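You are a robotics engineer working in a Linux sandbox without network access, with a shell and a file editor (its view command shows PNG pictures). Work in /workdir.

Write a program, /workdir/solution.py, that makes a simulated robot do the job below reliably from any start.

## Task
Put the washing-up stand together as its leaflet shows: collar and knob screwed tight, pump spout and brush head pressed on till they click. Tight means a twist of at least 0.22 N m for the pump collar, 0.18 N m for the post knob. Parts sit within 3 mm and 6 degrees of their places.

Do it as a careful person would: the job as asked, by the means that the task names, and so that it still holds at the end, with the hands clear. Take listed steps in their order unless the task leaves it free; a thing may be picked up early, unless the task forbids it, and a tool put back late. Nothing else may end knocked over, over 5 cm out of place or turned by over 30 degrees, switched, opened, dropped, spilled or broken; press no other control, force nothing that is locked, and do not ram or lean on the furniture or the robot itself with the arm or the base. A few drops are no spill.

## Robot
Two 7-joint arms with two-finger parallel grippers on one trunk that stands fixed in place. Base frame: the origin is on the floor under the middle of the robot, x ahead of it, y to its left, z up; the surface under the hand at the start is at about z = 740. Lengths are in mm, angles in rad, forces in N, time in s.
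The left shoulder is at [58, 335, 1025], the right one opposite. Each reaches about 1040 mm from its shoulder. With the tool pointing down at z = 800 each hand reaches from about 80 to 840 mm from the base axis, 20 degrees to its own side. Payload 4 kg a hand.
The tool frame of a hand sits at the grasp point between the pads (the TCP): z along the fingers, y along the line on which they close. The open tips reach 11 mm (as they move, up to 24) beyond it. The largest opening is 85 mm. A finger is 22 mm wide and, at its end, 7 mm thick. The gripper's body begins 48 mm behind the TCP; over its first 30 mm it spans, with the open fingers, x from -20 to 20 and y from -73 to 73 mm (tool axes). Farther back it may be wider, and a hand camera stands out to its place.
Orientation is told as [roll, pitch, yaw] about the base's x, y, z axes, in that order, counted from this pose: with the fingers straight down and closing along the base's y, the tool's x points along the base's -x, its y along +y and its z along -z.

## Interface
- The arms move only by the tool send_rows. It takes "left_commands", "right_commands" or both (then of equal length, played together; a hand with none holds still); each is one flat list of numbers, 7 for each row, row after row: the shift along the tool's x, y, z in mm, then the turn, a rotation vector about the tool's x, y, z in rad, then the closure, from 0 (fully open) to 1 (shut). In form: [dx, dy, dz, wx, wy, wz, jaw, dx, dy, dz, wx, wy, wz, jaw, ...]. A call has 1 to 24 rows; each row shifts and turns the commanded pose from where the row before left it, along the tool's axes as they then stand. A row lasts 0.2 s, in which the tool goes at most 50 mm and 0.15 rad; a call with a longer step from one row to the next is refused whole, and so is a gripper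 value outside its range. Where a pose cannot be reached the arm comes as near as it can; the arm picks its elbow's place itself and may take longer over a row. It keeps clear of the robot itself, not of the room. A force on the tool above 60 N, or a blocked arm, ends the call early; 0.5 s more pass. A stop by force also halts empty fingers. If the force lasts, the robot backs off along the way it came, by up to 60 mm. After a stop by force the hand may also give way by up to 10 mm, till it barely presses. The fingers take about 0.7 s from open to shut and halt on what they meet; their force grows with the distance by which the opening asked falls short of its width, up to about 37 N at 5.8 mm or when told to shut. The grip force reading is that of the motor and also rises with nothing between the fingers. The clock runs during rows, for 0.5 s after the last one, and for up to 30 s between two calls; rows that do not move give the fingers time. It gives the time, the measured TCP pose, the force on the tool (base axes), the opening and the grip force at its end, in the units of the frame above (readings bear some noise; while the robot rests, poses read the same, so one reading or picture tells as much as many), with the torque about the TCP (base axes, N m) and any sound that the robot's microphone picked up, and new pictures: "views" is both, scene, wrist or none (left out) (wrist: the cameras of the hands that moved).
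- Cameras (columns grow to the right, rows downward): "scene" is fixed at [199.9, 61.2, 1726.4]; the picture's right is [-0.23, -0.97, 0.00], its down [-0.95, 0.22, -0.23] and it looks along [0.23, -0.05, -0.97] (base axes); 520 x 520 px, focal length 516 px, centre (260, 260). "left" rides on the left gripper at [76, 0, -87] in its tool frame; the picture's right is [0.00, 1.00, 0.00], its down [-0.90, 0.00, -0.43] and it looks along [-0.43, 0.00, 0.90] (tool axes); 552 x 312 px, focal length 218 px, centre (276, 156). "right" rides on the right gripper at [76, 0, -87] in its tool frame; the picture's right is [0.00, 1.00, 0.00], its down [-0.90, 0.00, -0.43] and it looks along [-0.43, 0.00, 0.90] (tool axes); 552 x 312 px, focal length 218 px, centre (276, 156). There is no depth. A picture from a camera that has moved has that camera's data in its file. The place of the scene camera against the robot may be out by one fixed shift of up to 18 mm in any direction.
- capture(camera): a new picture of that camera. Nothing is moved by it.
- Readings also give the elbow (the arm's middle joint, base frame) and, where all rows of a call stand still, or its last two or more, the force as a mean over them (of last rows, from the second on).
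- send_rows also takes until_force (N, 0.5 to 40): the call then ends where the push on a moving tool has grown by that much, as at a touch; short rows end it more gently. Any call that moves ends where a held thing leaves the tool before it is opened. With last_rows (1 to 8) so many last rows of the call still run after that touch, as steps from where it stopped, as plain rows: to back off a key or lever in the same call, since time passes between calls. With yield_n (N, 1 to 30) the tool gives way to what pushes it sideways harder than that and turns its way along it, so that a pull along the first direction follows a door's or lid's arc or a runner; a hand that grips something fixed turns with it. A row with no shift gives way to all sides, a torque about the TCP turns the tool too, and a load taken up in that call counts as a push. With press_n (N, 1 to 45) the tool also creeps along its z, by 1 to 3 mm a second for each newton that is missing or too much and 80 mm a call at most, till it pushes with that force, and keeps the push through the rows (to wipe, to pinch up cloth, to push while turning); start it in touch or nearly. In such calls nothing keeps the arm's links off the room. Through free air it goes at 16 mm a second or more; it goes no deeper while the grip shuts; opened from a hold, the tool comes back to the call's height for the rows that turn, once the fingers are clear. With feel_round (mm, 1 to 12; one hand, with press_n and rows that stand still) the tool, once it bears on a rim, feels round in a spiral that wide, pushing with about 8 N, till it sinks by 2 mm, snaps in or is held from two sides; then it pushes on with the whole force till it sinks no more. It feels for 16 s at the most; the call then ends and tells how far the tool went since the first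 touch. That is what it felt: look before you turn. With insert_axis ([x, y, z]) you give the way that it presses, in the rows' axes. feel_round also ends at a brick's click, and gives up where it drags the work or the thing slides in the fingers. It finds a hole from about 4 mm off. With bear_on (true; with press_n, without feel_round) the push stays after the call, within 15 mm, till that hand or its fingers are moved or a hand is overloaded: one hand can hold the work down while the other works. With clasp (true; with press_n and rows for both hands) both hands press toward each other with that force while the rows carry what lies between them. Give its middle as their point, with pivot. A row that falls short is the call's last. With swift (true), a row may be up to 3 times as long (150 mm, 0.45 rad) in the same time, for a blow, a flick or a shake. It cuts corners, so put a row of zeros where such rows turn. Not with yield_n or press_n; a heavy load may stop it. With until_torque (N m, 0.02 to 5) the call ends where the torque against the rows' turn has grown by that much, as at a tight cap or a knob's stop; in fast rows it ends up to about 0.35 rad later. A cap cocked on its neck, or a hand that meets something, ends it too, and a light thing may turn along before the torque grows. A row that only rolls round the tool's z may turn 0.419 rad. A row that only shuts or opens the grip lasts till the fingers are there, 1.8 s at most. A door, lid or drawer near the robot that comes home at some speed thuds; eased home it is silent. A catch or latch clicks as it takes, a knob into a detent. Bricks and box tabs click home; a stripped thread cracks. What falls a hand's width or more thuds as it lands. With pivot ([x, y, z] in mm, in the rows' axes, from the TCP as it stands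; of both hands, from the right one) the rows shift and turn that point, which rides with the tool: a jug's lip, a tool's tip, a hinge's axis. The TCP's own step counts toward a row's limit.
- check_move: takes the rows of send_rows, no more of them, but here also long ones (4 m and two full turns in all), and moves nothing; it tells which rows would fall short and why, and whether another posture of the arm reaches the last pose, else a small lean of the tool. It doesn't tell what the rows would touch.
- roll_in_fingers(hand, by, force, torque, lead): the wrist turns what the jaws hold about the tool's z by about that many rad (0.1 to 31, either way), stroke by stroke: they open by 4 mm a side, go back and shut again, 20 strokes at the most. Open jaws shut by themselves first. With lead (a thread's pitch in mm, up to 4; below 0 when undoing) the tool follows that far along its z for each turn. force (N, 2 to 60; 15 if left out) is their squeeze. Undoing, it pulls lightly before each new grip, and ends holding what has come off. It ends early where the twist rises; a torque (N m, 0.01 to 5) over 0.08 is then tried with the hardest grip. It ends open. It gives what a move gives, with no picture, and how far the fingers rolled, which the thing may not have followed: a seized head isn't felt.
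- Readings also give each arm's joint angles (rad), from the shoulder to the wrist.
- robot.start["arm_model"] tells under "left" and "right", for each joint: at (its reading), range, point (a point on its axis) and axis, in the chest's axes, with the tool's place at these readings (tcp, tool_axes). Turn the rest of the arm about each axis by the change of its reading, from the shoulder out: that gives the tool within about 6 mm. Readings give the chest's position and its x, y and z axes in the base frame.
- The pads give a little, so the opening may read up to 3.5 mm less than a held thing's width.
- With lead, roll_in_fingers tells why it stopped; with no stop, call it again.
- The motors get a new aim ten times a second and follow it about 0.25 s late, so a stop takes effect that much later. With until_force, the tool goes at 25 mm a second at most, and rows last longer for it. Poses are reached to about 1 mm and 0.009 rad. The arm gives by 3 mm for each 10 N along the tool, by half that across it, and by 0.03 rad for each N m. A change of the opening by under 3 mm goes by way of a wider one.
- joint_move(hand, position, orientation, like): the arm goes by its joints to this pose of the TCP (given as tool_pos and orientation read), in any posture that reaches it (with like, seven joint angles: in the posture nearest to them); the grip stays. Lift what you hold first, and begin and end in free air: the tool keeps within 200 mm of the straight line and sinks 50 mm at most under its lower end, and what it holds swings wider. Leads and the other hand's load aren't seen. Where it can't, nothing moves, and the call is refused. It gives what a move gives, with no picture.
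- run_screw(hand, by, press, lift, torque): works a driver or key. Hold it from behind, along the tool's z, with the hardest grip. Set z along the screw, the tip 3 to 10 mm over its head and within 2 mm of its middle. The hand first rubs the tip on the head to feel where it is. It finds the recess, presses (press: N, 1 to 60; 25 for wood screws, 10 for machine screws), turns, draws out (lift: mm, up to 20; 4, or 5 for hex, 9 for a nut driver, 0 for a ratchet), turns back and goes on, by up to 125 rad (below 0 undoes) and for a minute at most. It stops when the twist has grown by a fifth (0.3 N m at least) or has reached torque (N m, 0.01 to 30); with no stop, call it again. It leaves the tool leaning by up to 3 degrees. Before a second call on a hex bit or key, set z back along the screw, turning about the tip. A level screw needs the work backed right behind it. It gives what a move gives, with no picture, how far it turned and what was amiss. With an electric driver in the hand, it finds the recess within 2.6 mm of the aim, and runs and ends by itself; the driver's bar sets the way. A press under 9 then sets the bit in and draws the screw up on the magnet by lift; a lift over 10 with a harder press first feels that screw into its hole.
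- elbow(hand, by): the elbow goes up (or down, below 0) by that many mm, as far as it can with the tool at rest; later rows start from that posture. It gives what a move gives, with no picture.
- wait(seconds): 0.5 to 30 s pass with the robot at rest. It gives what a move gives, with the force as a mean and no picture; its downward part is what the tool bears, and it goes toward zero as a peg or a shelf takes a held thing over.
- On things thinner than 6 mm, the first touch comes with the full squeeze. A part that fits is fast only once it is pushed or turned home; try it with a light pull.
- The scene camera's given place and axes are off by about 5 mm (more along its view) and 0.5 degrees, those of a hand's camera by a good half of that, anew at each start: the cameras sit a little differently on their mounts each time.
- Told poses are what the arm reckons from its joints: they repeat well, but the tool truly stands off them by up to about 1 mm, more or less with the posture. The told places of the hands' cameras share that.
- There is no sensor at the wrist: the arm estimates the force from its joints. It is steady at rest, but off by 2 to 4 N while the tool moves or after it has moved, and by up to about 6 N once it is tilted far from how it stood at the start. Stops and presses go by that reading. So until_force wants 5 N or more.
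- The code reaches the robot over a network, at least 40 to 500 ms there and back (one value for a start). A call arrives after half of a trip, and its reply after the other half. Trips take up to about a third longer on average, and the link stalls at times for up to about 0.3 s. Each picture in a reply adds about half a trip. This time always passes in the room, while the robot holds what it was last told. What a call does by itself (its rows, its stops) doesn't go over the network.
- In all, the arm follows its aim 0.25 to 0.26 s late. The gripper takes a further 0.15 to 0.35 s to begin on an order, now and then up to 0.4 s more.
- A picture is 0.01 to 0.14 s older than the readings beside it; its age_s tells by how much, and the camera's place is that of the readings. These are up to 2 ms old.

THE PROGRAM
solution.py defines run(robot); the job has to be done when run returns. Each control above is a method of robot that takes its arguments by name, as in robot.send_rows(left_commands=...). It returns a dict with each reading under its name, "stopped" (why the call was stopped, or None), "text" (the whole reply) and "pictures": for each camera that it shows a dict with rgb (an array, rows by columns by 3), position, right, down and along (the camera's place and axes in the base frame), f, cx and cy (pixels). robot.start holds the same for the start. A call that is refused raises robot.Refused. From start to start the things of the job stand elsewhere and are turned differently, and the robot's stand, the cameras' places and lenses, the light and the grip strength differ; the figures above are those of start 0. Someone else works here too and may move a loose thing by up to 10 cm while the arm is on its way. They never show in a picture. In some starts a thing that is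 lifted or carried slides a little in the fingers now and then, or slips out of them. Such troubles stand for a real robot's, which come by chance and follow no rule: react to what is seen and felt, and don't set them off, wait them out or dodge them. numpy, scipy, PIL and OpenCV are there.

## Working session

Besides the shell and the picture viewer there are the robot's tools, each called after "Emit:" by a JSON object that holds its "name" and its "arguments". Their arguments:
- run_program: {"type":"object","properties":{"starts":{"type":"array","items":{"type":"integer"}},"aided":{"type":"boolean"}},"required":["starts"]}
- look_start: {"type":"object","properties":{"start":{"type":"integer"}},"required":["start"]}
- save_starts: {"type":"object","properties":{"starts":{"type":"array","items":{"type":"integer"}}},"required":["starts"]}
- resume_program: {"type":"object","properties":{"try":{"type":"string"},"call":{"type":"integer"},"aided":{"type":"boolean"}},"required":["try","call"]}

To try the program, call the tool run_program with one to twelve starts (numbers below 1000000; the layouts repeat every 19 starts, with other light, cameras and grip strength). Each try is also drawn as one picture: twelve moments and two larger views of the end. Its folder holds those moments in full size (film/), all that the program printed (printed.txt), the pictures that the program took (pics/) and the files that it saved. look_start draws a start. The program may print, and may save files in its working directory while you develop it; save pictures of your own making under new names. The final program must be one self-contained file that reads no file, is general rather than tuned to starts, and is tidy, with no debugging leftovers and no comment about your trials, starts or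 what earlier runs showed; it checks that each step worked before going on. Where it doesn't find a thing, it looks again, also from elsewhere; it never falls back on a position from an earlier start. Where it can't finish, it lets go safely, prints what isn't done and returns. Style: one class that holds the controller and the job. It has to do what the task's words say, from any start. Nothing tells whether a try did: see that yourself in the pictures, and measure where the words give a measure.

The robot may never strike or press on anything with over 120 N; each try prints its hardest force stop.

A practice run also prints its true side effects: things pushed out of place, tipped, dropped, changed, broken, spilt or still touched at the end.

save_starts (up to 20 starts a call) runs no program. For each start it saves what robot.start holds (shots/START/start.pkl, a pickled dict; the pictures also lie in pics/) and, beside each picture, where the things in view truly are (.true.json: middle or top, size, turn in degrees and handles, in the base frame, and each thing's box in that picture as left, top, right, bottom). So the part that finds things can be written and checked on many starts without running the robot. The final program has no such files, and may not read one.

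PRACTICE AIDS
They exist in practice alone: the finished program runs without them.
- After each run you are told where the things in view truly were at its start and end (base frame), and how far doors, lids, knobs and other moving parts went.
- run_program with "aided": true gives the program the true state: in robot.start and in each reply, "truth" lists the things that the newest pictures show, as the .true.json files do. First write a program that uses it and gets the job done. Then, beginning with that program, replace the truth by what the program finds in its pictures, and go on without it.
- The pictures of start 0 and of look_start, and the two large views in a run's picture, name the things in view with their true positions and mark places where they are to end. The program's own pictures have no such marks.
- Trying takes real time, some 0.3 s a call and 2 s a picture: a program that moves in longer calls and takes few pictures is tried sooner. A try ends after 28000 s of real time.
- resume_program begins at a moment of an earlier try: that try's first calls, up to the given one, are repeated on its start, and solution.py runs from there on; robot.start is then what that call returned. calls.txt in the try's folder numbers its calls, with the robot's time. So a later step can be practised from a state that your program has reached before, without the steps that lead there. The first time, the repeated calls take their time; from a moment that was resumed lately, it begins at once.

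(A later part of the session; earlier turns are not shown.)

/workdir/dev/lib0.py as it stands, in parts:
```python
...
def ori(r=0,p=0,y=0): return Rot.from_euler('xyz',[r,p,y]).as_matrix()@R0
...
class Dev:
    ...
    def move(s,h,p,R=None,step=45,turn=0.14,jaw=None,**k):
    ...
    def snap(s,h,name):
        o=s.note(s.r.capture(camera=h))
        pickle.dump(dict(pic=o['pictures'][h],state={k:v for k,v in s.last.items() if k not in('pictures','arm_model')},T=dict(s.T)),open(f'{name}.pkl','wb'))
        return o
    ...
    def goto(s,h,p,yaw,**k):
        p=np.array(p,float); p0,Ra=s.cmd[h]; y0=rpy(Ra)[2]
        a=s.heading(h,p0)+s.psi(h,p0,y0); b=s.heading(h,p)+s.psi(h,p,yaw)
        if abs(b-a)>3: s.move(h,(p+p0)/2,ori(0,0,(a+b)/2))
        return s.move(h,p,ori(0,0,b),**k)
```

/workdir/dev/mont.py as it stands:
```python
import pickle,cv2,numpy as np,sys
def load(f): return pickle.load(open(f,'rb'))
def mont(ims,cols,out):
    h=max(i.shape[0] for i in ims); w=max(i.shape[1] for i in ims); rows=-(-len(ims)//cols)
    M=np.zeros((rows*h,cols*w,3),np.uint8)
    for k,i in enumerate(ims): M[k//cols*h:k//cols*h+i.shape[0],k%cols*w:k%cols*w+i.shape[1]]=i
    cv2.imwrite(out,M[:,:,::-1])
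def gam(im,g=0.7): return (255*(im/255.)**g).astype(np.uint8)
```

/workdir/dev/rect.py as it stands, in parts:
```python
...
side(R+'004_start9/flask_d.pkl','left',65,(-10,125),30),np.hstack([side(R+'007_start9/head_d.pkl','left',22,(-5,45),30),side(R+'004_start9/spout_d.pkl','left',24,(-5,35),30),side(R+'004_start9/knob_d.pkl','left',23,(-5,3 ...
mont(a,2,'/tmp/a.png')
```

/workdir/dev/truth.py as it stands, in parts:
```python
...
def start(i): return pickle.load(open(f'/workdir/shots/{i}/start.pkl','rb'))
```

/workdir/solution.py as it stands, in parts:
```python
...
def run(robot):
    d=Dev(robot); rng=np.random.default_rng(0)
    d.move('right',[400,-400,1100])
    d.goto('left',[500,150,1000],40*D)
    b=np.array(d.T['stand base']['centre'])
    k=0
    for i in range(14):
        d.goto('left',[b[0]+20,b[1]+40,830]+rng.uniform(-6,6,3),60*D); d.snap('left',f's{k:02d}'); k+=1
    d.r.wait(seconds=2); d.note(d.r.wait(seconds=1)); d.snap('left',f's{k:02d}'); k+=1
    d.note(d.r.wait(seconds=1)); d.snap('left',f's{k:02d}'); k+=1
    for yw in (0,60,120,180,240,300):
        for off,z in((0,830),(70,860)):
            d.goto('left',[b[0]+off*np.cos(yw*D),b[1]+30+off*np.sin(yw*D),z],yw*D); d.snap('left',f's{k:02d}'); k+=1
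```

```bash
cd /workdir; mkdir -p src; cat > src/a_geom.py <<'E'
"""Assembles the washing-up stand with two arms, guided by the hand cameras.

Every part is known by its shape alone. It is found by matching that shape to
the edges and colours in the pictures, is measured again from close by just
before it is used, and is checked in the hand and once more in its place.
Lengths are in mm, angles in rad, forces in N; a pose is a 4 x 4 matrix.
"""
from types import SimpleNamespace as Record

import cv2
import numpy as np
from scipy import ndimage
from scipy.spatial.transform import Rotation

DEG = np.pi / 180
TABLE = 740.0
UP = np.array([0.0, 0.0, 1.0])


# ---------------------------------------------------------------- geometry

def pose(xyz=(0, 0, 0), rot=None):
    out = np.eye(4)
    out[:3, 3] = xyz
    if rot is not None:
        out[:3, :3] = rot
    return out


def turn(vector):
    return Rotation.from_rotvec(vector).as_matrix()


def turn_vector(rot):
    return Rotation.from_matrix(rot[:3, :3]).as_rotvec()


def about_z(angle):
    c, s = np.cos(angle), np.sin(angle)
    return np.array([[c, -s, 0], [s, c, 0], [0, 0, 1]])


def about_y(angle):
    c, s = np.cos(angle), np.sin(angle)
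    return np.array([[c, 0, s], [0, 1, 0], [-s, 0, c]])


def inverse(frame):
    return pose(-frame[:3, :3].T @ frame[:3, 3], frame[:3, :3].T)


def carry(frame, points):
    return np.asarray(points, float) @ frame[:3, :3].T + frame[:3, 3]


def shifted(frame, by):
    return pose(frame[:3, 3] + by, frame[:3, :3])


def unit(vectors):
    return vectors / np.maximum(np.linalg.norm(vectors, axis=-1, keepdims=True), 1e-9)


def wrap(angle, period=2 * np.pi):
    return (angle + period / 2) % period - period / 2


def yaw_of(frame):
    return np.arctan2(-frame[0, 1], frame[1, 1])


def lean_of(frame):
    return np.arccos(np.clip(frame[2, 2], -1, 1))


# ------------------------------------------------------------------ shapes

def box(sx, sy, z0, z1, colour=None, at=(0, 0), hole=False):
    return Record(round=False, colour=colour, hole=hole,
                  lo=np.array([at[0] - sx / 2, at[1] - sy / 2, z0]),
                  hi=np.array([at[0] + sx / 2, at[1] + sy / 2, z1]))


def lathe(profile, colour=None, at=(0, 0), hole=False):
    """A round solid from (radius, height) pairs, heights rising."""
    r, z = np.array(profile, float).T
    solid = box(2 * r.max(), 2 * r.max(), z[0], z[-1], colour, at, hole)
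    solid.round, solid.r, solid.z, solid.at = True, r, z, np.array([*at, 0.0])
    return solid


def disc(radius, z0, z1, colour=None, at=(0, 0), hole=False):
    return lathe([(radius, z0), (radius, z1)], colour, at, hole)


def solid_distance(solid, points):
    x, y, z = points[..., 0], points[..., 1], points[..., 2]
    gaps = [np.maximum(solid.lo[2] - z, z - solid.hi[2])]
    if solid.round:
        gaps.append(np.hypot(x - solid.at[0], y - solid.at[1]) - np.interp(z, solid.z, solid.r))
    else:
        gaps.append(np.maximum(solid.lo[0] - x, x - solid.hi[0]))
        gaps.append(np.maximum(solid.lo[1] - y, y - solid.hi[1]))
    outside = np.sqrt(sum(np.maximum(g, 0) ** 2 for g in gaps))
    return outside + np.minimum(np.maximum.reduce(gaps), 0)


def distance(shape, points):
    """Signed distance from points, given in the shape's frame, to the shape."""
    out = np.minimum.reduce([solid_distance(s, points) for s in shape if not s.hole])
    for solid in shape:
        if solid.hole:
            out = np.maximum(out, -solid_distance(solid, points))
    return out


def bounds(shape):
    return (np.min([s.lo for s in shape if not s.hole], axis=0),
            np.max([s.hi for s in shape if not s.hole], axis=0))


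def ray_span(lo, hi, points, rays):
    """Where rays from the points enter and leave a box."""
    rays = np.where(np.abs(rays) < 1e-9, 1e-9, rays)
    a, b = (lo - points) / rays, (hi - points) / rays
    return np.maximum(np.minimum(a, b).max(1), 0), np.maximum(a, b).min(1)


def hidden(shape, points, eye):
    """Which points the shape hides from the eye, all in the shape's frame."""
    rays = unit(eye - points)
    out = np.zeros(len(points), bool)
    holes = [s for s in shape if s.hole]
    for solid in shape:
        if solid.hole:
            continue
        near, far = ray_span(solid.lo + 0.1, solid.hi - 0.1, points, rays)
        far = np.minimum(far, np.linalg.norm(eye - points, axis=1))
        test = (far > near) & ~out
        if not (solid.round or holes):
            out |= test
        elif test.any():
            steps = near[test, None] + (far - near)[test, None] * np.linspace(0.03, 1, 16) ** 1.5
            along = points[test, None] + steps[..., None] * rays[test, None]
            out[test] = (distance([solid] + holes, along) < -0.09).any(1)
    return out


def segment(a, b, spacing):
    length = np.linalg.norm(b - a)
    count = int(np.clip(length / spacing, 1, 40))
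    margin = min(0.5, max(0.5 / count, 0.8 * spacing / length))
    return (a + np.linspace(margin, 1 - margin, count)[:, None] * (b - a),
            np.tile((b - a) / length, (count, 1)))


def solid_edges(solid, eye, spacing):
    """Points and tangents along a solid's creases and its outline."""
    reach = HOLE_OVERRUN if solid.hole else 0
    if not solid.round:
        ends = np.array([solid.lo, solid.hi - reach * UP])
        for axis in range(3):
            for i, j in ((0, 0), (0, 1), (1, 0), (1, 1)):
                a, b = (ends[np.roll([k, i, j], axis), [0, 1, 2]] for k in (0, 1))
                yield segment(a, b, spacing)
        return
    for r, z in ((solid.r[0], solid.z[0]), (solid.r[-1], solid.z[-1] - reach)):
        angle = np.linspace(0, 2 * np.pi, 4 * max(2, int(np.pi * r / 2 / spacing)), endpoint=False)
        out = np.column_stack([np.cos(angle), np.sin(angle), 0 * angle])
        yield solid.at + r * out + z * UP, np.cross(UP, out)
    if solid.hole:
        return
    to_eye = eye - solid.at
    for r0, r1, z0, z1 in zip(solid.r, solid.r[1:], solid.z, solid.z[1:]):
        cosine = (r0 + (r1 - r0) * (eye[2] - z0) / (z1 - z0)) / max(np.hypot(*to_eye[:2]), 1e-6)
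        for side in (-1, 1) if abs(cosine) < 0.95 else ():
            out = about_z(np.arctan2(to_eye[1], to_eye[0]) + side * np.arccos(cosine))[:, 0]
            yield segment(solid.at + r0 * out + z0 * UP, solid.at + r1 * out + z1 * UP, spacing)


def visible_edges(shape, eye, spacing):
    runs = [run for solid in shape for run in solid_edges(solid, eye, spacing)]
    points, tangents = (np.concatenate(column) for column in zip(*runs))
    line = np.concatenate([np.full(len(run[0]), k) for k, run in enumerate(runs)])
    keep = np.abs(distance(shape, points)) < 0.15
    keep[keep] = ~hidden(shape, points[keep], eye)
    return points[keep], tangents[keep], line[keep]


HOLE_OVERRUN = 0.5
E
cat > src/b_fit.py <<'E'


# ------------------------------------------------------ fitting to pictures

def finger_tip(gap):
    """How far the finger tips reach beyond the TCP at an opening."""
    return 24.3 - 57 + np.sqrt(57 ** 2 - (gap / 2 - 5.5) ** 2)


def finger_shape(gap):
    tip, shape = finger_tip(gap), [box(42, 146, -82, -48)]
    for side in (-1, 1):
        shape += [box(23, 8, -48, tip, at=(0, side * (gap / 2 + 4))),
                  box(23, 16, -48, tip - 6, at=(0, side * (gap / 2 + 8))),
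                  box(40, 34, -60, tip - 38, at=(0, side * (gap / 2 + 17))),
                  box(40, 70 - gap / 2, -60, tip - 54, at=(0, side * (gap / 4 + 35)))]
    return shape


def camera_of(view):
    return view.tool @ view.hand.mount


def project(view, points):
    local = carry(inverse(camera_of(view)), points)
    depth = np.maximum(local[..., 2:], 1.0)
    return view.focal * local[..., :2] / depth + view.centre, local


def sample(image, pixels):
    pixels = pixels.astype(np.float32)
    return cv2.remap(image, pixels[..., 0], pixels[..., 1], cv2.INTER_LINEAR,
                     borderMode=cv2.BORDER_REPLICATE)


def in_sight(view, points, others):
    """Which points lie in the picture, hidden neither by the fingers nor by other things."""
    pixels, local = project(view, points)
    keep = (local[:, 2] > 20) & np.all((pixels > 4) & (pixels < view.size - 5), axis=1)
    eye = camera_of(view)[:3, 3]
    for shape, frame in [(view.fingers, view.tool)] + [(o.shape, place_in(o, view)) for o in others]:
        if keep.any():
            back = inverse(frame)
            keep[keep] = ~hidden(shape, carry(back, points[keep]), carry(back, eye))
    return keep


def place_in(thing, view):
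    """A held thing's pose is counted from the tool, any other from the robot's base."""
    return view.tool @ thing.pose if thing.held else thing.pose


def match_edges(thing, view, others, reach):
    """Seeks a picture edge within reach pixels of each visible model edge point."""
    frame, camera = place_in(thing, view), camera_of(view)
    eye = carry(inverse(frame), camera[:3, 3])
    spacing = 2.5 * max(np.linalg.norm(eye - np.mean(bounds(thing.shape), axis=0)), 60) / view.focal
    model, tangents, line = visible_edges(thing.shape, eye, spacing)
    keep = in_sight(view, carry(frame, model), [o for o in others if o.name != thing.name])
    if keep.sum() < 4:
        return None
    model, tangents, line = model[keep], tangents[keep], line[keep]
    pixels = project(view, carry(frame, model))[0]
    ahead = project(view, carry(frame, model + tangents * spacing / 10))[0] - pixels
    length = np.minimum(np.linalg.norm(ahead, axis=1) * 10 / 2.5, 1)
    ahead = unit(ahead)
    normals = np.column_stack([-ahead[:, 1], ahead[:, 0]])

    apart = pixels[None] - pixels[:, None]
    across = np.abs(np.einsum("ijk,ik->ij", apart, normals))
    beside = ((np.abs(np.einsum("ijk,ik->ij", apart, ahead)) < 4) & (np.abs(ahead @ ahead.T) > 0.85)
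              & (line[None] != line[:, None]))
    room = np.where(beside, across, 99).min(1)

    offsets = np.arange(-2 * round(reach) - 4, 2 * round(reach) + 5) / 2
    scan = pixels[:, None] + offsets[None, :, None] * normals[:, None]
    profile = sum(sample(view.image, scan + side * ahead[:, None]) for side in (-1, 0, 1)) / 3
    slope = 2 * ndimage.gaussian_filter1d(profile, 1.5, axis=1, order=1, mode="nearest")
    strength = np.linalg.norm(slope, axis=2)
    before, middle, after = strength[:, 2:-4], strength[:, 3:-3], strength[:, 4:-2]
    peaks = (middle >= before) & (middle > after)
    merit = peaks * middle / (middle + 12) * np.exp(-0.5 * (offsets[3:-3] / (0.8 * reach)) ** 2)
    rows, best = np.arange(len(model)), merit.argmax(1)
    a, b, c = before[rows, best], middle[rows, best], after[rows, best]
    found = offsets[3:-3][best] + 0.25 * np.clip((c - a) / np.maximum(2 * b - a - c, 1e-6), -1, 1)
    clear = peaks[rows, best] * np.clip((b - view.noise) / (3 * view.noise), 0, 1)
    return Record(thing=thing, view=view, model=model, normals=normals, line=line, miss=found,
                  goal=pixels + found[:, None] * normals, clear=clear,
                  weight=length * np.clip((room - 1) / 3, 0.1, 1))


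def fit(things, views, others=(), reaches=(5, 3, 2, 2), hand=None):
    """Moves the things, and the hand's camera mount if given, till the edges agree.

    A thing's slack gives the spread of its six motions about its present pose:
    three shifts, and three turns about its pivot.
    """
    spread = np.concatenate([t.slack for t in things] + ([MOUNT_SLACK] if hand else []))
    prior, moved = 1 / np.maximum(spread, 1e-6) ** 2, np.zeros(len(spread))
    everything = list(things) + [o for o in others if all(o.name != t.name for t in things)]
    for reach in reaches:
        matches = [(k, match_edges(thing, view, everything, reach))
                   for k, thing in enumerate(things) for view in views]
        for scale in (0.8 * reach, 0.5 * reach, 0.3 * reach, 0.25 * reach):
            normal, pull = np.diag(prior), -prior * moved
            for k, match in matches:
                if match is None:
                    continue
                view, frame = match.view, place_in(match.thing, match.view)
                points, camera = carry(frame, match.model), camera_of(view)
                pixels, local = project(view, points)
                error = np.sum((match.goal - pixels) * match.normals, axis=1)
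                lateral = np.sum(match.normals * local[:, :2], axis=1) / local[:, 2]
                slope = np.column_stack([match.normals, -lateral]) * (view.focal / local[:, 2:])
                slope = slope @ camera[:3, :3].T
                axes = view.tool[:3, :3] if match.thing.held else np.eye(3)
                arm = points - carry(frame, match.thing.pivot)
                columns, index = [slope @ axes, np.cross(arm, slope) @ axes], np.arange(6) + 6 * k
                if hand:
                    axes, arm = view.tool[:3, :3], points - camera[:3, 3]
                    columns += [-slope @ axes, -np.cross(arm, slope) @ axes]
                    index = np.r_[index, np.arange(6) + 6 * len(things)]
                rows = np.hstack(columns)
                weight = match.weight * match.clear / (1 + (error / scale) ** 2) ** 1.5 / EDGE_SPREAD ** 2
                normal[np.ix_(index, index)] += rows.T @ (weight[:, None] * rows)
                pull[index] += rows.T @ (weight * error)
            step = np.linalg.solve(normal, pull)
            moved += step
            for thing, own in zip(things, step.reshape(-1, 6)):
                thing.pose = nudged(thing.pose, own, thing.pivot)
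            if hand:
                hand.mount = nudged(hand.mount, step[-6:], np.zeros(3))


def nudged(frame, step, pivot):
    rot = turn(step[3:]) @ frame[:3, :3]
    return pose(carry(frame, pivot) + step[:3] - rot @ pivot, rot)


def edge_support(thing, views, others=()):
    """The share of the thing's visible edges that the pictures bear out."""
    matches = [m for m in (match_edges(thing, view, others, 2) for view in views) if m]
    agree = sum(np.sum(m.weight * m.clear * np.exp(-0.5 * m.miss ** 2)) for m in matches)
    return agree / (sum(m.weight.sum() for m in matches) + 2)


def make_view(picture, hand, tool, gap):
    rgb = picture["rgb"].astype(np.float32)
    image = rgb @ np.array([[0.577, 1.1, 0.6], [0.577, -1.1, 0.6], [0.577, 0, -1.2]], np.float32)
    slope = np.linalg.norm(ndimage.gaussian_filter(image, (1, 0.85, 0), order=(0, 1, 0)), axis=2)
    fingers = [box(*(s.hi - s.lo + 3)[:2], s.lo[2], s.hi[2] + 1.5, at=(s.hi + s.lo)[:2] / 2)
               for s in finger_shape(gap)]
    return Record(hand=hand, tool=tool, rgb=rgb, image=image, fingers=fingers, focal=picture["f"],
                  centre=np.array([picture["cx"], picture["cy"]]) - 0.5,
                  size=np.array(rgb.shape[1::-1]), noise=max(1.0, 1.3 * np.median(slope)))

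MOUNT_SLACK = np.array([3, 3, 3, 0.4 * DEG, 0.4 * DEG, 0.4 * DEG])
EDGE_SPREAD = 1.0
E
cat > dev/core.py <<'E'
import sys,glob,pickle; sys.path.insert(0,'/workdir/dev')
for f in ['a_geom','b_fit']: exec(open(f'/workdir/src/{f}.py').read())
from mont import load,mont,gam
np.set_printoptions(precision=2,suppress=True,linewidth=200)
R0=np.diag([-1.,1,-1])
s_,c_=np.sin(25.48*DEG),np.cos(25.48*DEG)
def nominal(h): return pose([76.25,0,-87 if h=='left' else -86.3],np.array([[0,1,0],[-c_,0,-s_],[-s_,0,c_]]).T)
def told_cam(p):
    u,_,v=np.linalg.svd(np.column_stack([p['right'],p['down'],p['along']])); return pose(p['position'],u@v)
def told_tool(s,h): return pose(s[h+'_tool_pos'],Rotation.from_euler('xyz',s[h+'_orientation']).as_matrix()@R0)
def getview(f,hand,src='cam'):
    d=load(f); h=hand.name
    tool=told_cam(d['pic'])@inverse(nominal(h)) if src=='cam' else told_tool(d['state'],h)
    v=make_view(d['pic'],hand,tool,d['state'][h+'_finger_gap']); v.T=d['T']; v.d=d; return v
FLAT=np.array([30,30,0,0,0,1.]); FREE=np.array([30,30,30,1,1,1.])
def thing(name,shape,P,slack=FLAT,held=False): return Record(name=name,shape=shape,pose=P,slack=np.array(slack,float),held=held,pivot=np.zeros(3))
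def tpose(t): return pose([*t['centre'][:2],t['foot_top_z'][0]],about_z(t['yaw']*DEG))
def draw(view,things,sc=3,crop=None,others=()):
    im=cv2.resize(gam(view.rgb,0.65),None,fx=sc,fy=sc,interpolation=cv2.INTER_CUBIC); allp=[]
    for t in things:
        m=match_edges(t,view,list(things)+list(others),2)
        if m is None: continue
        px=project(view,carry(place_in(t,view),m.model))[0]; allp.append(px)
        for p,c,e in zip(px,m.clear,m.miss):
            cv2.circle(im,tuple(int(round(x)) for x in (p+.5)*sc-.5),1,(0,255,0) if c>0.3 and abs(e)<0.7 else (255,0,0),-1)
    if crop and allp:
        c=(np.vstack(allp).min(0)+np.vstack(allp).max(0))/2*sc
        im=cv2.getRectSubPix(im,crop,tuple(float(round(x)) for x in c))
    return im
E
cat > /tmp/t.py <<'E'
exec(open('/workdir/dev/core.py').read())
import time
BASE=[box(250,120,0,26),box(53,53,12,26.5,at=(-85,-12),hole=True),box(73,49,20,26.5,at=(0,-24),hole=True),disc(23.6,10,26.5,at=(85,-14),hole=True),box(16.8,16.8,4,26.5,at=(0,36),hole=True)]
run=sorted(glob.glob('/workdir/runs/*_start10'))[-1]
fs=sorted(glob.glob(run+'/s*.pkl'))
for src in('cam','tool'):
    H=Record(name='left',mount=nominal('left'))
    V=[getview(f,H,src) for f in fs]
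    print([v.T['stand base']['centre'] for v in V[::9]])
    b=thing('base',BASE,tpose(V[0].T['stand base']))
    t=time.time(); fit([b],V[16:],reaches=(8,5,3,2,2),hand=H); print(time.time()-t)
    print(src,b.pose[:3,3],yaw_of(b.pose)/DEG,H.mount[:3,3],turn_vector(H.mount@inverse(nominal('left')))/DEG)
    for v in V:
        c=thing('base',BASE,b.pose.copy(),[5,5,5,0,0,0.1]); fit([c],[v],reaches=(3,2,2))
        e=thing('base',BASE,b.pose.copy(),FREE); fit([e],[v],reaches=(3,2,2))
        print(c.pose[:3,3]-b.pose[:3,3],turn_vector(c.pose@inverse(b.pose))/DEG,'  ',turn_vector(e.pose@inverse(b.pose))/DEG,round(edge_support(c,[v]),2))
mont([draw(V[20],[b])],1,'/tmp/a.png')
E
python3 /tmp/t.py
```

```text
[[450.0, 55.0, 753.0], [450.0, 55.0, 753.0], [450.0, 55.0, 753.0], [450.0, 55.0, 753.0]]
1.5742619037628174
cam [449.87  54.27 740.  ] -87.81525200037473 [ 78.32  -1.11 -87.74] [0.09 0.15 0.17]
[-0.39  0.35 -0.66] [ 0.    0.   -0.06]    [0.03 0.42 0.  ] 0.83
[ 0.13 -0.01 -0.31] [ 0.    0.   -0.05]    [0.06 0.94 0.09] 0.85
[-0.15  0.4  -0.43] [-0.    0.   -0.03]    [0.04 0.58 0.04] 0.83
[ 0.17  0.46 -0.54] [ 0.    0.   -0.04]    [0.14 0.57 0.1 ] 0.81
[ 0.05  0.32 -0.58] [ 0.    0.   -0.07]    [ 0.04  0.46 -0.01] 0.85
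[-0.06  0.15 -0.41] [ 0.    0.   -0.04]    [0.07 0.91 0.1 ] 0.84
[-0.03  0.35 -0.47] [-0.    0.   -0.05]    [0.01 0.78 0.08] 0.82
[-0.26  0.3  -0.39] [ 0.    0.   -0.02]    [0.08 0.91 0.12] 0.85
[-0.05 -0.04 -0.13] [ 0.    0.   -0.07]    [0.05 0.61 0.02] 0.85
[-0.22  0.3  -0.58] [ 0.    0.   -0.02]    [0.11 0.54 0.11] 0.82
[-0.23  0.28 -0.53] [-0.    0.   -0.05]    [ 0.    0.3  -0.01] 0.83
[-0.04  0.19 -0.4 ] [ 0.    0.   -0.08]    [ 0.04  0.35 -0.02] 0.83
[-0.28  0.12 -0.68] [ 0.    0.   -0.04]    [0.07 0.74 0.07] 0.84
[-0.24  0.32 -0.36] [ 0.    0.   -0.05]    [0.07 0.89 0.08] 0.84
[-0.23  0.36 -0.35] [ 0.    0.   -0.05]    [0.07 0.74 0.07] 0.84
[-0.22  0.34 -0.36] [ 0.    0.   -0.04]    [0.08 0.67 0.06] 0.85
[-0.11 -0.04  0.04] [-0.   -0.    0.07]    [-0.03 -0.01  0.06] 0.85
[-0.61 -0.19 -0.25] [ 0.    0.   -0.01]    [ 0.    0.7  -0.06] 0.86
[ 0.    0.2  -0.43] [-0.    0.   -0.01]    [-0.08  0.66  0.02] 0.87
[-0.02  0.57 -0.36] [ 0.  0. -0.]    [0.53 0.14 0.07] 0.86
[ 0.    0.12 -0.15] [-0.    0.   -0.04]    [-0.08  0.02 -0.01] 0.89
[0.4  0.07 0.01] [0.   0.   0.08]    [0.55 0.28 0.03] 0.88
[-0.11  0.08  0.11] [ 0.   -0.   -0.01]    [ 0.04 -0.04 -0.02] 0.9
[ 0.11 -0.2   0.21] [ 0.   -0.    0.06]    [0.21 0.05 0.04] 0.89
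[ 0.07 -0.03  0.04] [0.   0.   0.05]    [0.02 0.1  0.04] 0.87
[ 0.17  0.22 -0.34] [0.   0.   0.09]    [0.03 0.34 0.05] 0.92
[ 0.29 -0.05  0.06] [ 0.  0. -0.]    [0.05 0.85 0.01] 0.84
[-0.17 -0.39 -0.23] [-0.    0.   -0.01]    [-0.28  0.41 -0.12] 0.9
[[450.0, 55.0, 753.0], [450.0, 55.0, 753.0], [450.0, 55.0, 753.0], [450.0, 55.0, 753.0]]
1.1034846305847168
tool [449.95  54.94 740.  ] -87.77459348017055 [ 78.24  -1.08 -87.79] [0.12 0.15 0.12]
[ 0.62 -0.02 -0.25] [ 0.    0.   -0.02]    [0.04 0.31 0.04] 0.83
[ 0.03  0.37 -0.3 ] [ 0.   0.  -0.1]    [0.17 0.91 0.07] 0.85
[-0.01  0.46 -0.4 ] [-0.    0.   -0.07]    [0.04 0.52 0.  ] 0.83
[ 0.2   0.25 -0.36] [ 0.    0.   -0.07]    [0.13 0.56 0.07] 0.81
[-0.12  0.1  -0.53] [ 0.    0.   -0.04]    [0.09 0.38 0.01] 0.85
[-0.27 -0.14 -0.39] [ 0.    0.   -0.07]    [0.08 0.9  0.08] 0.84
[ 0.24  0.68 -0.36] [ 0.    0.   -0.08]    [0.1  0.7  0.06] 0.82
[-0.1   0.38 -0.45] [ 0.    0.   -0.05]    [0.12 0.92 0.1 ] 0.85
[ 0.03  0.17 -0.24] [-0.    0.   -0.04]    [0.02 0.53 0.03] 0.85
[ 0.11  0.5  -0.32] [ 0.    0.   -0.04]    [0.14 0.52 0.09] 0.82
[ 0.08  0.3  -0.35] [ 0.    0.   -0.07]    [ 0.08  0.23 -0.02] 0.82
[-0.    0.36 -0.5 ] [ 0.    0.   -0.07]    [ 0.04  0.34 -0.01] 0.83
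[ 0.1   0.24 -0.48] [ 0.    0.   -0.03]    [0.06 0.69 0.07] 0.84
[-0.02  0.36 -0.29] [ 0.   0.  -0.1]    [0.12 0.78 0.04] 0.85
[-0.09  0.27 -0.27] [ 0.    0.   -0.08]    [0.14 0.66 0.05] 0.84
[-0.09  0.36 -0.28] [ 0.    0.   -0.07]    [0.14 0.59 0.04] 0.85
[-0.15 -0.02 -0.03] [ 0.   -0.   -0.04]    [ 0.02 -0.05 -0.04] 0.85
[-0.28  0.15 -0.05] [ 0.    0.   -0.05]    [ 0.11  0.74 -0.1 ] 0.86
[-0.1   0.11 -0.02] [-0.    0.   -0.02]    [-0.07  0.68  0.01] 0.87
[ 0.11 -0.94  0.25] [ 0.    0.   -0.08]    [ 0.4   0.08 -0.03] 0.87
[-0.    0.18 -0.33] [ 0.   -0.    0.03]    [ 0.04 -0.    0.01] 0.89
[ 0.16 -0.24  0.39] [0.   0.   0.01]    [ 0.52  0.18 -0.05] 0.89
[-0.11  0.45 -0.03] [ 0. -0. -0.]    [ 0.16 -0.06 -0.05] 0.9
[0.23 0.02 0.42] [ 0.   -0.    0.07]    [ 0.21 -0.08  0.04] 0.89
[ 0.12 -0.01  0.01] [0.  0.  0.1]    [0.14 0.07 0.08] 0.87
[-0.31 -0.41  0.19] [0.   0.   0.05]    [0.01 0.37 0.02] 0.92
[0.44 0.02 0.33] [0.   0.   0.04]    [0.13 0.83 0.06] 0.84
[ 0.3  -0.05 -0.15] [-0.    0.   -0.07]    [-0.12  0.38 -0.15] 0.9
```

```bash
cd /workdir; cat > dev/dims.py <<'E'
exec(open('/workdir/dev/core.py').read())
from scipy.spatial import cKDTree
def dimfit(make,par,groups,iters=4,prior=2.0,reach=(3,2,2,2),others=()):
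    """groups: list of (thing, views). refine params of make(**par) with poses marginalised"""
    names=list(par); p0=dict(par)
    for it in range(iters):
        N=np.eye(len(names))/prior**2; g=-np.array([par[n]-p0[n] for n in names])/prior**2; rs=[]
        for t,views in groups:
            t.shape=make(**par); oth=getattr(t,'others',others); fit([t],views,oth,reaches=(3,2))
            A=[];b=[];W=[]
            for v in views:
                m=match_edges(t,v,oth,reach[min(it,len(reach)-1)])
                if m is None: continue
                fr=place_in(t,v); cam=camera_of(v); eye=carry(inverse(fr),cam[:3,3])
                sp=2.5*max(np.linalg.norm(eye-np.mean(bounds(t.shape),axis=0)),60)/v.focal
                P=carry(fr,m.model); px,loc=project(v,P)
                sl=np.column_stack([m.normals,-np.sum(m.normals*loc[:,:2],1)/loc[:,2]])*(v.focal/loc[:,2:])@cam[:3,:3].T
                base=[r for s in t.shape for r in solid_edges(s,eye,sp)]
                raw=np.concatenate([r[0] for r in base]); ln=np.concatenate([np.full(len(r[0]),k) for k,r in enumerate(base)])
                idx=cKDTree(np.c_[raw,ln]).query(np.c_[m.model,m.line])[1]
                cols=[]
                for n in names:
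                    q=dict(par); q[n]+=1e-5
                    r2=np.concatenate([r[0] for s in make(**q) for r in solid_edges(s,eye,sp)])
                    cols.append(np.sum(((r2[idx]-m.model)/1e-5)@fr[:3,:3].T*sl,1) if len(r2)==len(raw) else 0*m.miss)
                ax=v.tool[:3,:3] if t.held else np.eye(3)
                A.append(np.column_stack(cols+[sl@ax,np.cross(P-fr[:3,3],sl)@ax])); b.append(m.miss); W.append(m.weight*m.clear/(1+(m.miss/1.0)**2))
                rs+=list(m.miss[m.clear*m.weight>0.5])
            if not A: continue
            A=np.vstack(A);b=np.concatenate(b);W=np.concatenate(W); k=len(names)
            H=A.T@(W[:,None]*A); h=A.T@(W*b); H[k:,k:]+=np.diag(1/np.maximum(t.slack,1e-6)**2)
            S=H[:k,k:]@np.linalg.inv(H[k:,k:]); N+=H[:k,:k]-S@H[k:,:k]; g+=h[:k]-S@h[k:]
        d=np.linalg.solve(N,g)
        for n,x in zip(names,d): par[n]+=x
    sd=np.sqrt(np.diag(np.linalg.inv(N)))
    print('mad %.2f'%np.median(np.abs(rs)),' '.join('%s=%.2f(%.2f)'%(n,par[n],s) for n,s in zip(names,sd)))
    for t,views in groups: t.shape=make(**par)
    return par
E
cat > /tmp/t.py <<'E'
exec(open('/workdir/dev/dims.py').read())
def mk(fs,fd,fx,fy,gx,gy,gd,gc,pr,pd,px,py,hs,hd,hy,W):
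    return [box(250,W,0,26),box(fs,fs,fd,26.5,at=(fx,fy),hole=True),box(gx,gy,gd,26.5,at=(0,gc),hole=True),disc(pr,pd,26.5,at=(px,py),hole=True),box(hs,hs,hd,26.5,at=(0,hy),hole=True)]
par=dict(fs=53,fd=12,fx=-85,fy=-12,gx=73,gy=49,gd=20,gc=-24,pr=23.6,pd=8,px=85,py=-14,hs=16.8,hd=4,hy=36,W=120)
for fs in (sorted(glob.glob('/workdir/runs/008_start10/s*.pkl'))[16:],sorted(glob.glob('/workdir/runs/005_start9/base*.pkl'))[1:]):
    H=Record(name='left',mount=nominal('left'))
    V=[getview(f,H) for f in fs]
    b=thing('base',mk(**par),tpose(V[0].T['stand base']))
    for i in range(2):
        b.shape=mk(**par); fit([b],V,reaches=(8,5,3,2,2),hand=H)
        print(b.pose[:3,3],yaw_of(b.pose)/DEG,H.mount[:3,3],turn_vector(H.mount@inverse(nominal('left')))/DEG)
        G=[(thing('base',b.shape,b.pose.copy(),[5,5,5,0,0,.1]),[v]) for v in V]
        par=dimfit(mk,par,G,reach=(4,3,2,2))
    print(np.array([g[0].pose[:3,3]-b.pose[:3,3] for g in G]).T)
np.save('/workdir/dev/mount9left.npy',H.mount)
mont([draw(G[-1][1][0],[G[-1][0]])[:700]],1,'/tmp/a.png')
E
python3 /tmp/t.py
```

```text
[449.86  54.28 740.  ] -87.822967372185 [ 78.39  -1.14 -87.74] [0.09 0.13 0.17]
mad 0.13 fs=53.49(0.06) fd=12.30(0.15) fx=-85.01(0.05) fy=-11.78(0.06) gx=73.71(0.10) gy=49.65(0.08) gd=19.10(0.13) gc=-23.91(0.05) pr=23.87(0.04) pd=9.18(0.18) px=85.25(0.07) py=-13.96(0.07) hs=16.59(0.09) hd=6.11(0.38) hy=36.24(0.08) W=119.58(0.08)
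[449.71  54.23 740.  ] -87.83125742502916 [ 78.39  -1.11 -87.75] [0.09 0.11 0.19]
mad 0.13 fs=53.49(0.06) fd=12.32(0.15) fx=-85.01(0.05) fy=-11.78(0.06) gx=73.73(0.10) gy=49.66(0.08) gd=19.07(0.13) gc=-23.92(0.05) pr=23.86(0.04) pd=10.62(0.15) px=85.25(0.07) py=-13.92(0.07) hs=16.59(0.09) hd=6.18(0.38) hy=36.24(0.08) W=119.59(0.08)
[[-0.1  -0.48  0.02  0.05  0.01  0.24 -0.   -0.04  0.06  0.21  0.18 -0.07]
 [-0.01 -0.1   0.16  0.65  0.09  0.21  0.15 -0.16 -0.02  0.39 -0.04 -0.18]
 [-0.03 -0.33 -0.42 -0.35 -0.09 -0.23  0.22 -0.02  0.12 -0.17  0.11  0.  ]]
[465.9   80.09 740.  ] -89.16742625254962 [ 78.23   1.28 -88.05] [ 0.32 -0.01  0.54]
mad 0.17 fs=53.44(0.07) fd=12.45(0.13) fx=-84.93(0.06) fy=-11.80(0.07) gx=73.66(0.11) gy=49.60(0.09) gd=19.59(0.11) gc=-23.85(0.06) pr=23.85(0.04) pd=10.97(0.14) px=85.17(0.07) py=-13.89(0.09) hs=16.47(0.10) hd=6.69(0.44) hy=36.11(0.08) W=119.57(0.10)
[465.88  80.09 740.  ] -89.18422104019052 [ 78.2    1.29 -87.99] [ 0.32 -0.01  0.55]
mad 0.17 fs=53.45(0.07) fd=12.46(0.13) fx=-84.93(0.06) fy=-11.80(0.07) gx=73.68(0.11) gy=49.59(0.09) gd=19.61(0.11) gc=-23.85(0.06) pr=23.84(0.04) pd=10.98(0.14) px=85.16(0.07) py=-13.89(0.09) hs=16.47(0.10) hd=6.71(0.44) hy=36.11(0.08) W=119.57(0.10)
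[[ 0.17 -0.1   0.03 -0.06  0.13  0.02  0.01]
 [ 1.9  -0.02  0.02 -0.22 -0.16  0.13  0.04]
 [ 0.08  0.04  0.01  0.15  0.11  0.05 -0.06]]
```

View /tmp/a.png

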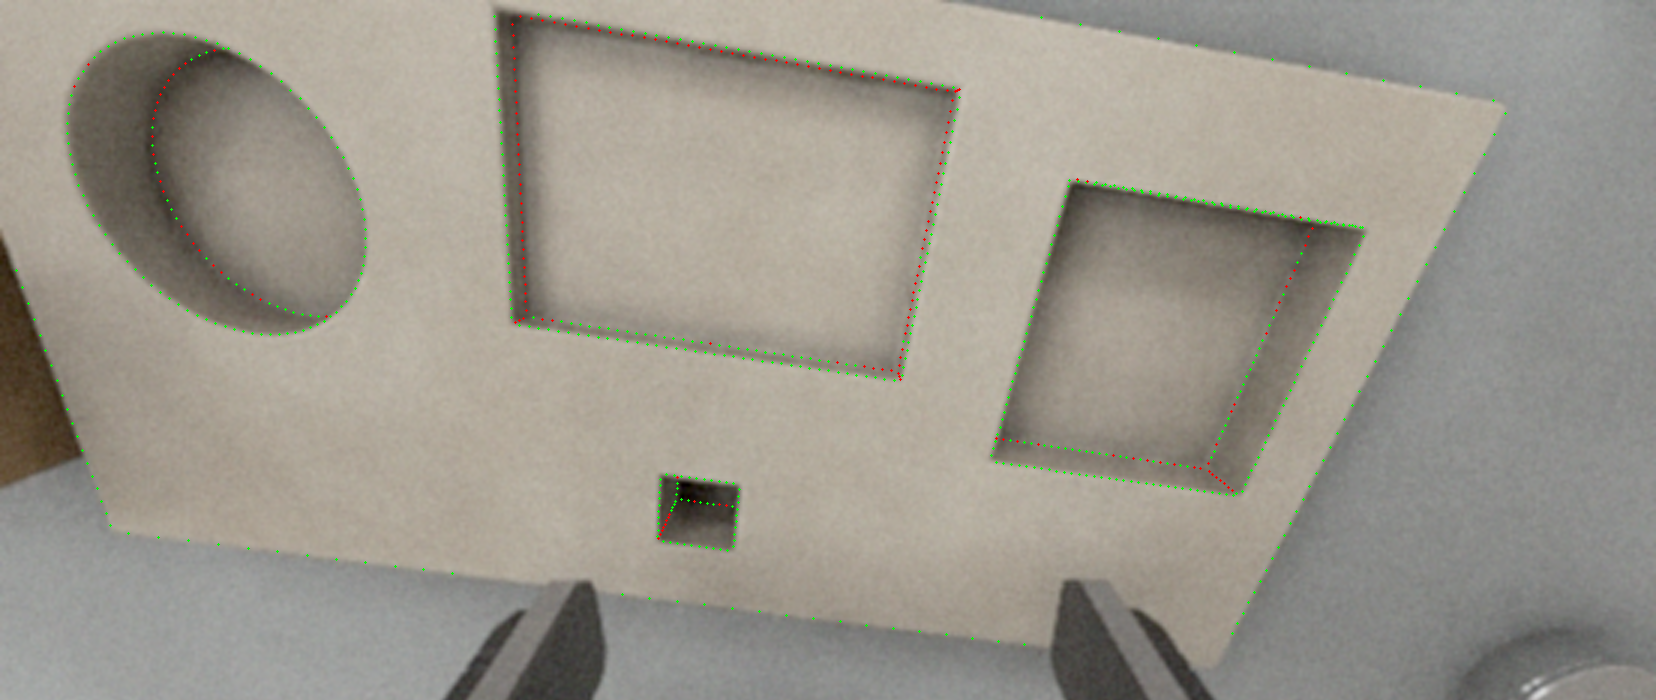

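```bash
cd /workdir; cat > /tmp/t.py <<'E'
exec(open('/workdir/dev/dims.py').read())
H=Record(name='left',mount=np.load('/workdir/dev/mount9left.npy'))
R='/workdir/runs/'
fs=sorted(glob.glob(R+'005_start9/base*.pkl'))+[R+f'004_start9/{k}_{s}.pkl' for k in ['flask','collar','spout','grid','knob','bar'] for s in 'ab']+[R+f'007_start9/{k}_{s}.pkl' for k in ['pot','head','insert','post'] for s in 'ab']
V=[getview(f,H) for f in fs]
M={
'soap flask':(lambda w,h,r,ri:[box(w,w,0,h),disc(r,h,94),disc(ri,4,94.5,hole=True)],dict(w=52,h=80,r=15,ri=9.5)),
'sponge grid':(lambda L,W,sw,sl,p:[box(L,W,0,16)]+[box(sw,sl,-.5,16.5,at=(p*k,0),hole=True) for k in range(-2,3)],dict(L=72,W=48,sw=5,sl=34,p=12)),
'brush pot':(lambda r,ri,fl:[disc(r,0,42),disc(ri,fl,42.5,hole=True)],dict(r=23,ri=16.5,fl=5)),
'pump collar':(lambda r,ri:[disc(r,0,16),disc(ri,13,16.5,hole=True)],dict(r=19.5,ri=8.5)),
'post knob':(lambda r,rt,h:[lathe([(r,0),(r,h),(rt,19)])],dict(r=13.3,rt=11,h=16)),
'pump spout':(lambda r,w,z0,z1,L:[disc(r,0,24),box(L,w,z0,z1,at=(L/2,0))],dict(r=12,w=9,z0=13,z1=22,L=36)),
'cloth bar':(lambda L,W,h,s,px,pr:[box(L,W,0,h),box(s,s,-.5,h+.5,hole=True),disc(pr,h,26,at=(px,0)),disc(pr,h,26,at=(-px,0))],dict(L=150,W=22,h=12,s=11,px=66,pr=4)),
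'brush head':(lambda r,h,rt:[disc(r,0,h),lathe([(19,h),(rt,36)])],dict(r=21,h=16,rt=21)),
'brush handle':(lambda r,rw,rt,h,rp:[lathe([(r,0),(r,34),(rw,50),(rt,h)]),disc(rp,h,121)],dict(r=15,rw=9,rt=11,h=112,rp=4.5)),
'square post':(lambda w,h,t,h2,r:[box(w,w,0,h),box(t,t,h,h2),disc(r,h2,194)],dict(w=16,h=172,t=10,h2=182,r=2.5)),
'pump insert':(lambda rf,f1,rs,s1,r:[disc(3,0,46),lathe([(4,46),(8,56),(8,77)]),disc(rf,77,f1),disc(rs,f1,s1),disc(r,s1,108)],dict(rf=14,f1=81,rs=7.5,s1=97,r=4)),
}
ims=[]
for n,(mk,par) in M.items():
    G=[]
    for v in V:
        if n not in v.T: continue
        P=tpose(v.T[n])
        if n=='pump spout': P=P@pose([0,12,0],about_z(-np.pi/2))
        t=thing(n,mk(**par),P,[5,5,0.3,0,0,0.1])
        t.others=[thing('b',[box(104,48,0,70)],tpose(v.T['packing block']))]
        dist=np.linalg.norm(camera_of(v)[:3,3]-v.T[n]['centre'])
        if dist>260: continue
        fit([t],[v],t.others); s=edge_support(t,[v],t.others); m=match_edges(t,v,t.others,2)
        if s>0.35: t.n=len(m.model); G.append((t,[v]))
    print(n,len(G)); dimfit(mk,par,G,reach=(4,3,2,2))
    G.sort(key=lambda g:-g[0].n)
    for t,v in G[:1]: ims.append(draw(v[0],[t],4 if n not in('soap flask','cloth bar') else 2.4,(400,400),t.others))
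mont(ims,4,'/tmp/a.png')
E
python3 /tmp/t.py
```

```text
soap flask 4
mad 0.52 w=50.73(0.19) h=80.36(0.18) r=14.57(0.09) ri=9.20(0.11)
sponge grid 5
mad 0.17 L=71.64(0.16) W=47.82(0.11) sw=4.90(0.07) sl=34.55(0.37) p=12.07(0.03)
brush pot 5
mad 0.49 r=22.89(0.06) ri=17.00(0.08) fl=5.14(0.58)
pump collar 3
mad 0.40 r=19.47(0.06) ri=7.78(0.10)
post knob 6
mad 0.44 r=13.07(0.09) rt=10.43(0.09) h=15.72(1.64)
pump spout 9
mad 0.23 r=11.32(0.07) w=7.84(0.20) z0=15.36(0.59) z1=22.28(0.28) L=35.59(0.18)
cloth bar 16
mad 0.19 L=149.56(0.28) W=21.56(0.07) h=12.09(0.13) s=10.56(0.13) px=65.98(0.13) pr=4.02(0.04)
brush head 4
mad 0.35 r=21.11(0.10) h=15.43(0.21) rt=21.16(0.06)
brush handle 4
mad 0.25 r=14.83(0.08) rw=9.31(0.08) rt=11.18(0.14) h=111.99(2.00) rp=4.50(2.00)
square post 5
mad 0.13 w=15.33(0.16) h=170.51(0.64) t=9.56(0.22) h2=181.30(0.57) r=2.41(0.20)
pump insert 4
mad 0.20 rf=14.27(0.11) f1=80.18(0.17) rs=7.26(0.12) s1=96.09(0.23) r=4.04(0.12)
```

View /tmp/a.png

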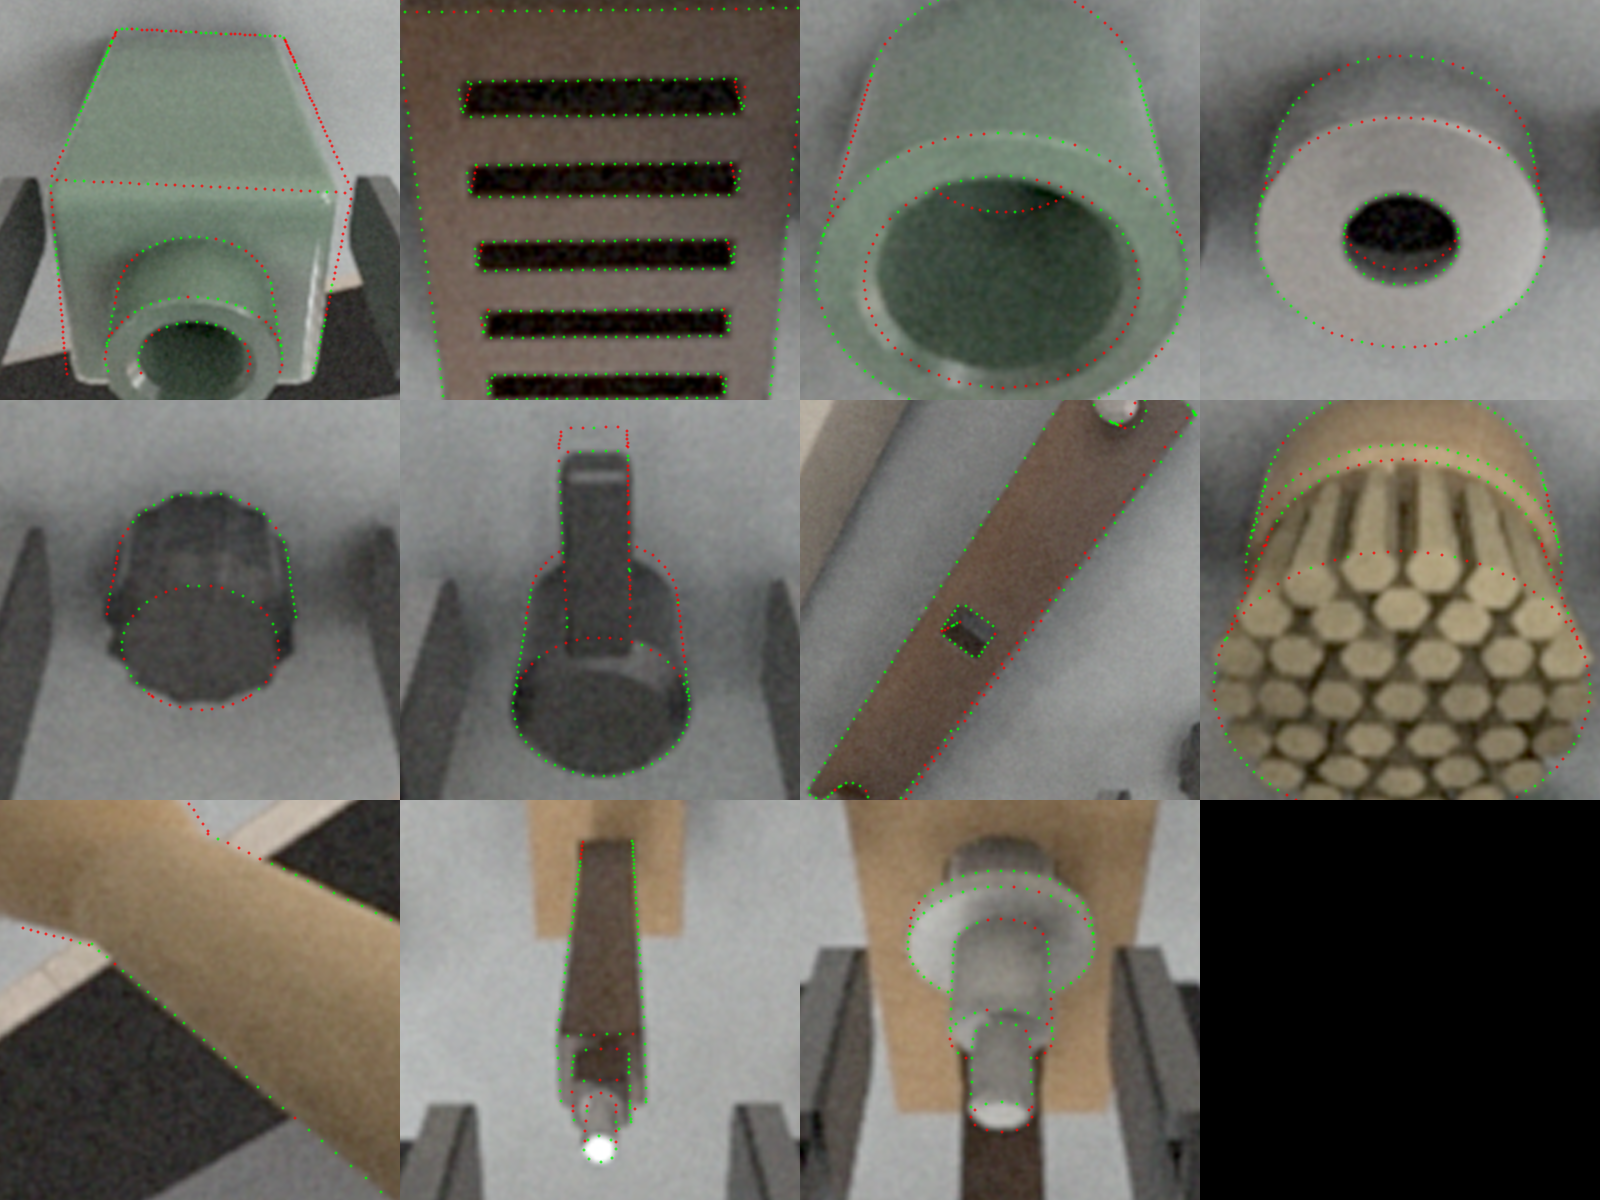

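```bash
cd /workdir
cat > /tmp/t.py <<'E'
exec(open('/workdir/dev/core.py').read())
BASE=[box(250,120,0,26),box(53.6,53.6,12,26.5,at=(-85,-12),hole=True),box(73.6,49.6,20,26.5,at=(0,-24),hole=True),disc(23.8,11,26.5,at=(85,-14),hole=True),box(16.6,16.6,6,26.5,at=(0,36),hole=True)]
fs=sorted(glob.glob('/workdir/runs/008_start10/s*.pkl'))
H=Record(name='left',mount=nominal('left'))
V=[getview(f,H) for f in fs]
b=thing('base',BASE,tpose(V[0].T['stand base'])); fit([b],V[16:],reaches=(8,5,3,2,2),hand=H)
rng=np.random.default_rng(0); C=[np.array([470,95,830])+rng.uniform(-6,6,3) for i in range(14)]; C+=C[-1:]*2
C+=[[450+off*np.cos(y*DEG),85+off*np.sin(y*DEG),z] for y in range(0,360,60) for off,z in((0,830),(70,860))]
A=[]
for v,cm in zip(V,C):
    c=thing('base',BASE,b.pose.copy(),[5,5,5,0,0,0.1]); fit([c],[v],reaches=(3,2,2))
    true=(b.pose@inverse(c.pose)@v.tool)[:3,3]
    A.append(np.r_[v.tool[:3,3]-true,v.d['state']['left_tool_pos']-true,cm-true]); print(A[-1],v.d['pic']['age_s'])
A=np.array(A); print(A[1:14].std(0),A[16:].std(0),((A[:,:3]+A[:,3:6])/2)[1:14].std(0),((A[:,:3]+A[:,3:6])/2)[16:].std(0))
E
python3 /tmp/t.py | tail -16
cat dev/lib0.py - > solution.py <<'E'
def run(robot):
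    d=Dev(robot); k=0
    for h in('left','right'):
        pickle.dump(dict(pic=robot.start['pictures'][h],state={k:v for k,v in d.last.items() if k not in('pictures','arm_model')},T=dict(d.T)),open(f'v{k:02d}_{h}.pkl','wb')); k+=1
    d.move('right',[260,-370,1100],ori(0,0,-70*D))
    for h,s in(('left',1),('right',-1)):
        p=d.cmd[h][0].copy(); p[2]=max(p[2],1045); d.move(h,p)
        for x,y,yw in((430,200,90),(400,310,180),(590,310,180),(590,90,180),(400,90,180)):
            o=d.goto(h,[x,s*y+40,1045],s*yw*D); d.snap(h,f'v{k:02d}_{h}'); k+=1
            print(o[h+'_joint angles'],o[h+'_elbow'])
        o=d.goto(h,[240,s*370,1100],np.pi); print(o[h+'_joint angles'],o[h+'_elbow'])
E
```

```text
[-0.21  0.21 -0.22 -0.02  0.76 -0.19 -0.03  1.22 -0.02] 0.04
[-0.21  0.25 -0.23 -0.09  0.66 -0.18 -0.1   1.31 -0.12] 0.032
[-0.21  0.24 -0.23 -0.09  0.74 -0.19 -0.09  1.3  -0.13] 0.024
[-0.08 -0.02  0.08 -0.16  0.48  0.04 -0.06  0.78 -0.36] 0.04
[-0.63 -0.11 -0.23 -0.26  0.57 -0.02 -0.66  0.57 -0.22] 0.024
[-0.02  0.12 -0.38 -0.03  0.58 -0.01  0.57  1.08 -0.01] 0.031
[ 0.09  0.68 -0.46  0.23 -0.02  0.13  0.23  1.   -1.27] 0.034
[-0.04  0.1  -0.16  0.01  0.63 -0.46 -0.09  0.83 -0.46] 0.017
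[ 0.2   0.33 -0.5   0.03  0.73 -0.17  0.13  0.46 -0.67] 0.03
[-0.08  0.11  0.19  0.08  0.96  0.11 -0.32  1.66 -1.09] 0.037
[ 0.04 -0.22  0.09  0.08  0.66  0.13  0.08  1.06 -1.07] 0.021
[-0.   -0.    0.02  0.05  0.59  0.05 -0.55  1.29 -1.35] 0.027
[ 0.22  0.4  -0.12 -0.12  0.56  0.38 -0.62  1.04 -1.52] 0.041
[ 0.21  0.01  0.07  0.29  0.64  0.39  0.09  0.14 -1.51] 0.031
[-0.14 -0.18  0.04  0.23  0.56  0.21 -0.07  0.34 -1.09] 0.031
[0.15 0.14 0.13 0.13 0.18 0.07 0.34 0.17 0.32] [0.22 0.25 0.22 0.16 0.21 0.22 0.36 0.41 0.5 ] [0.11 0.13 0.09] [0.16 0.12 0.18]
```

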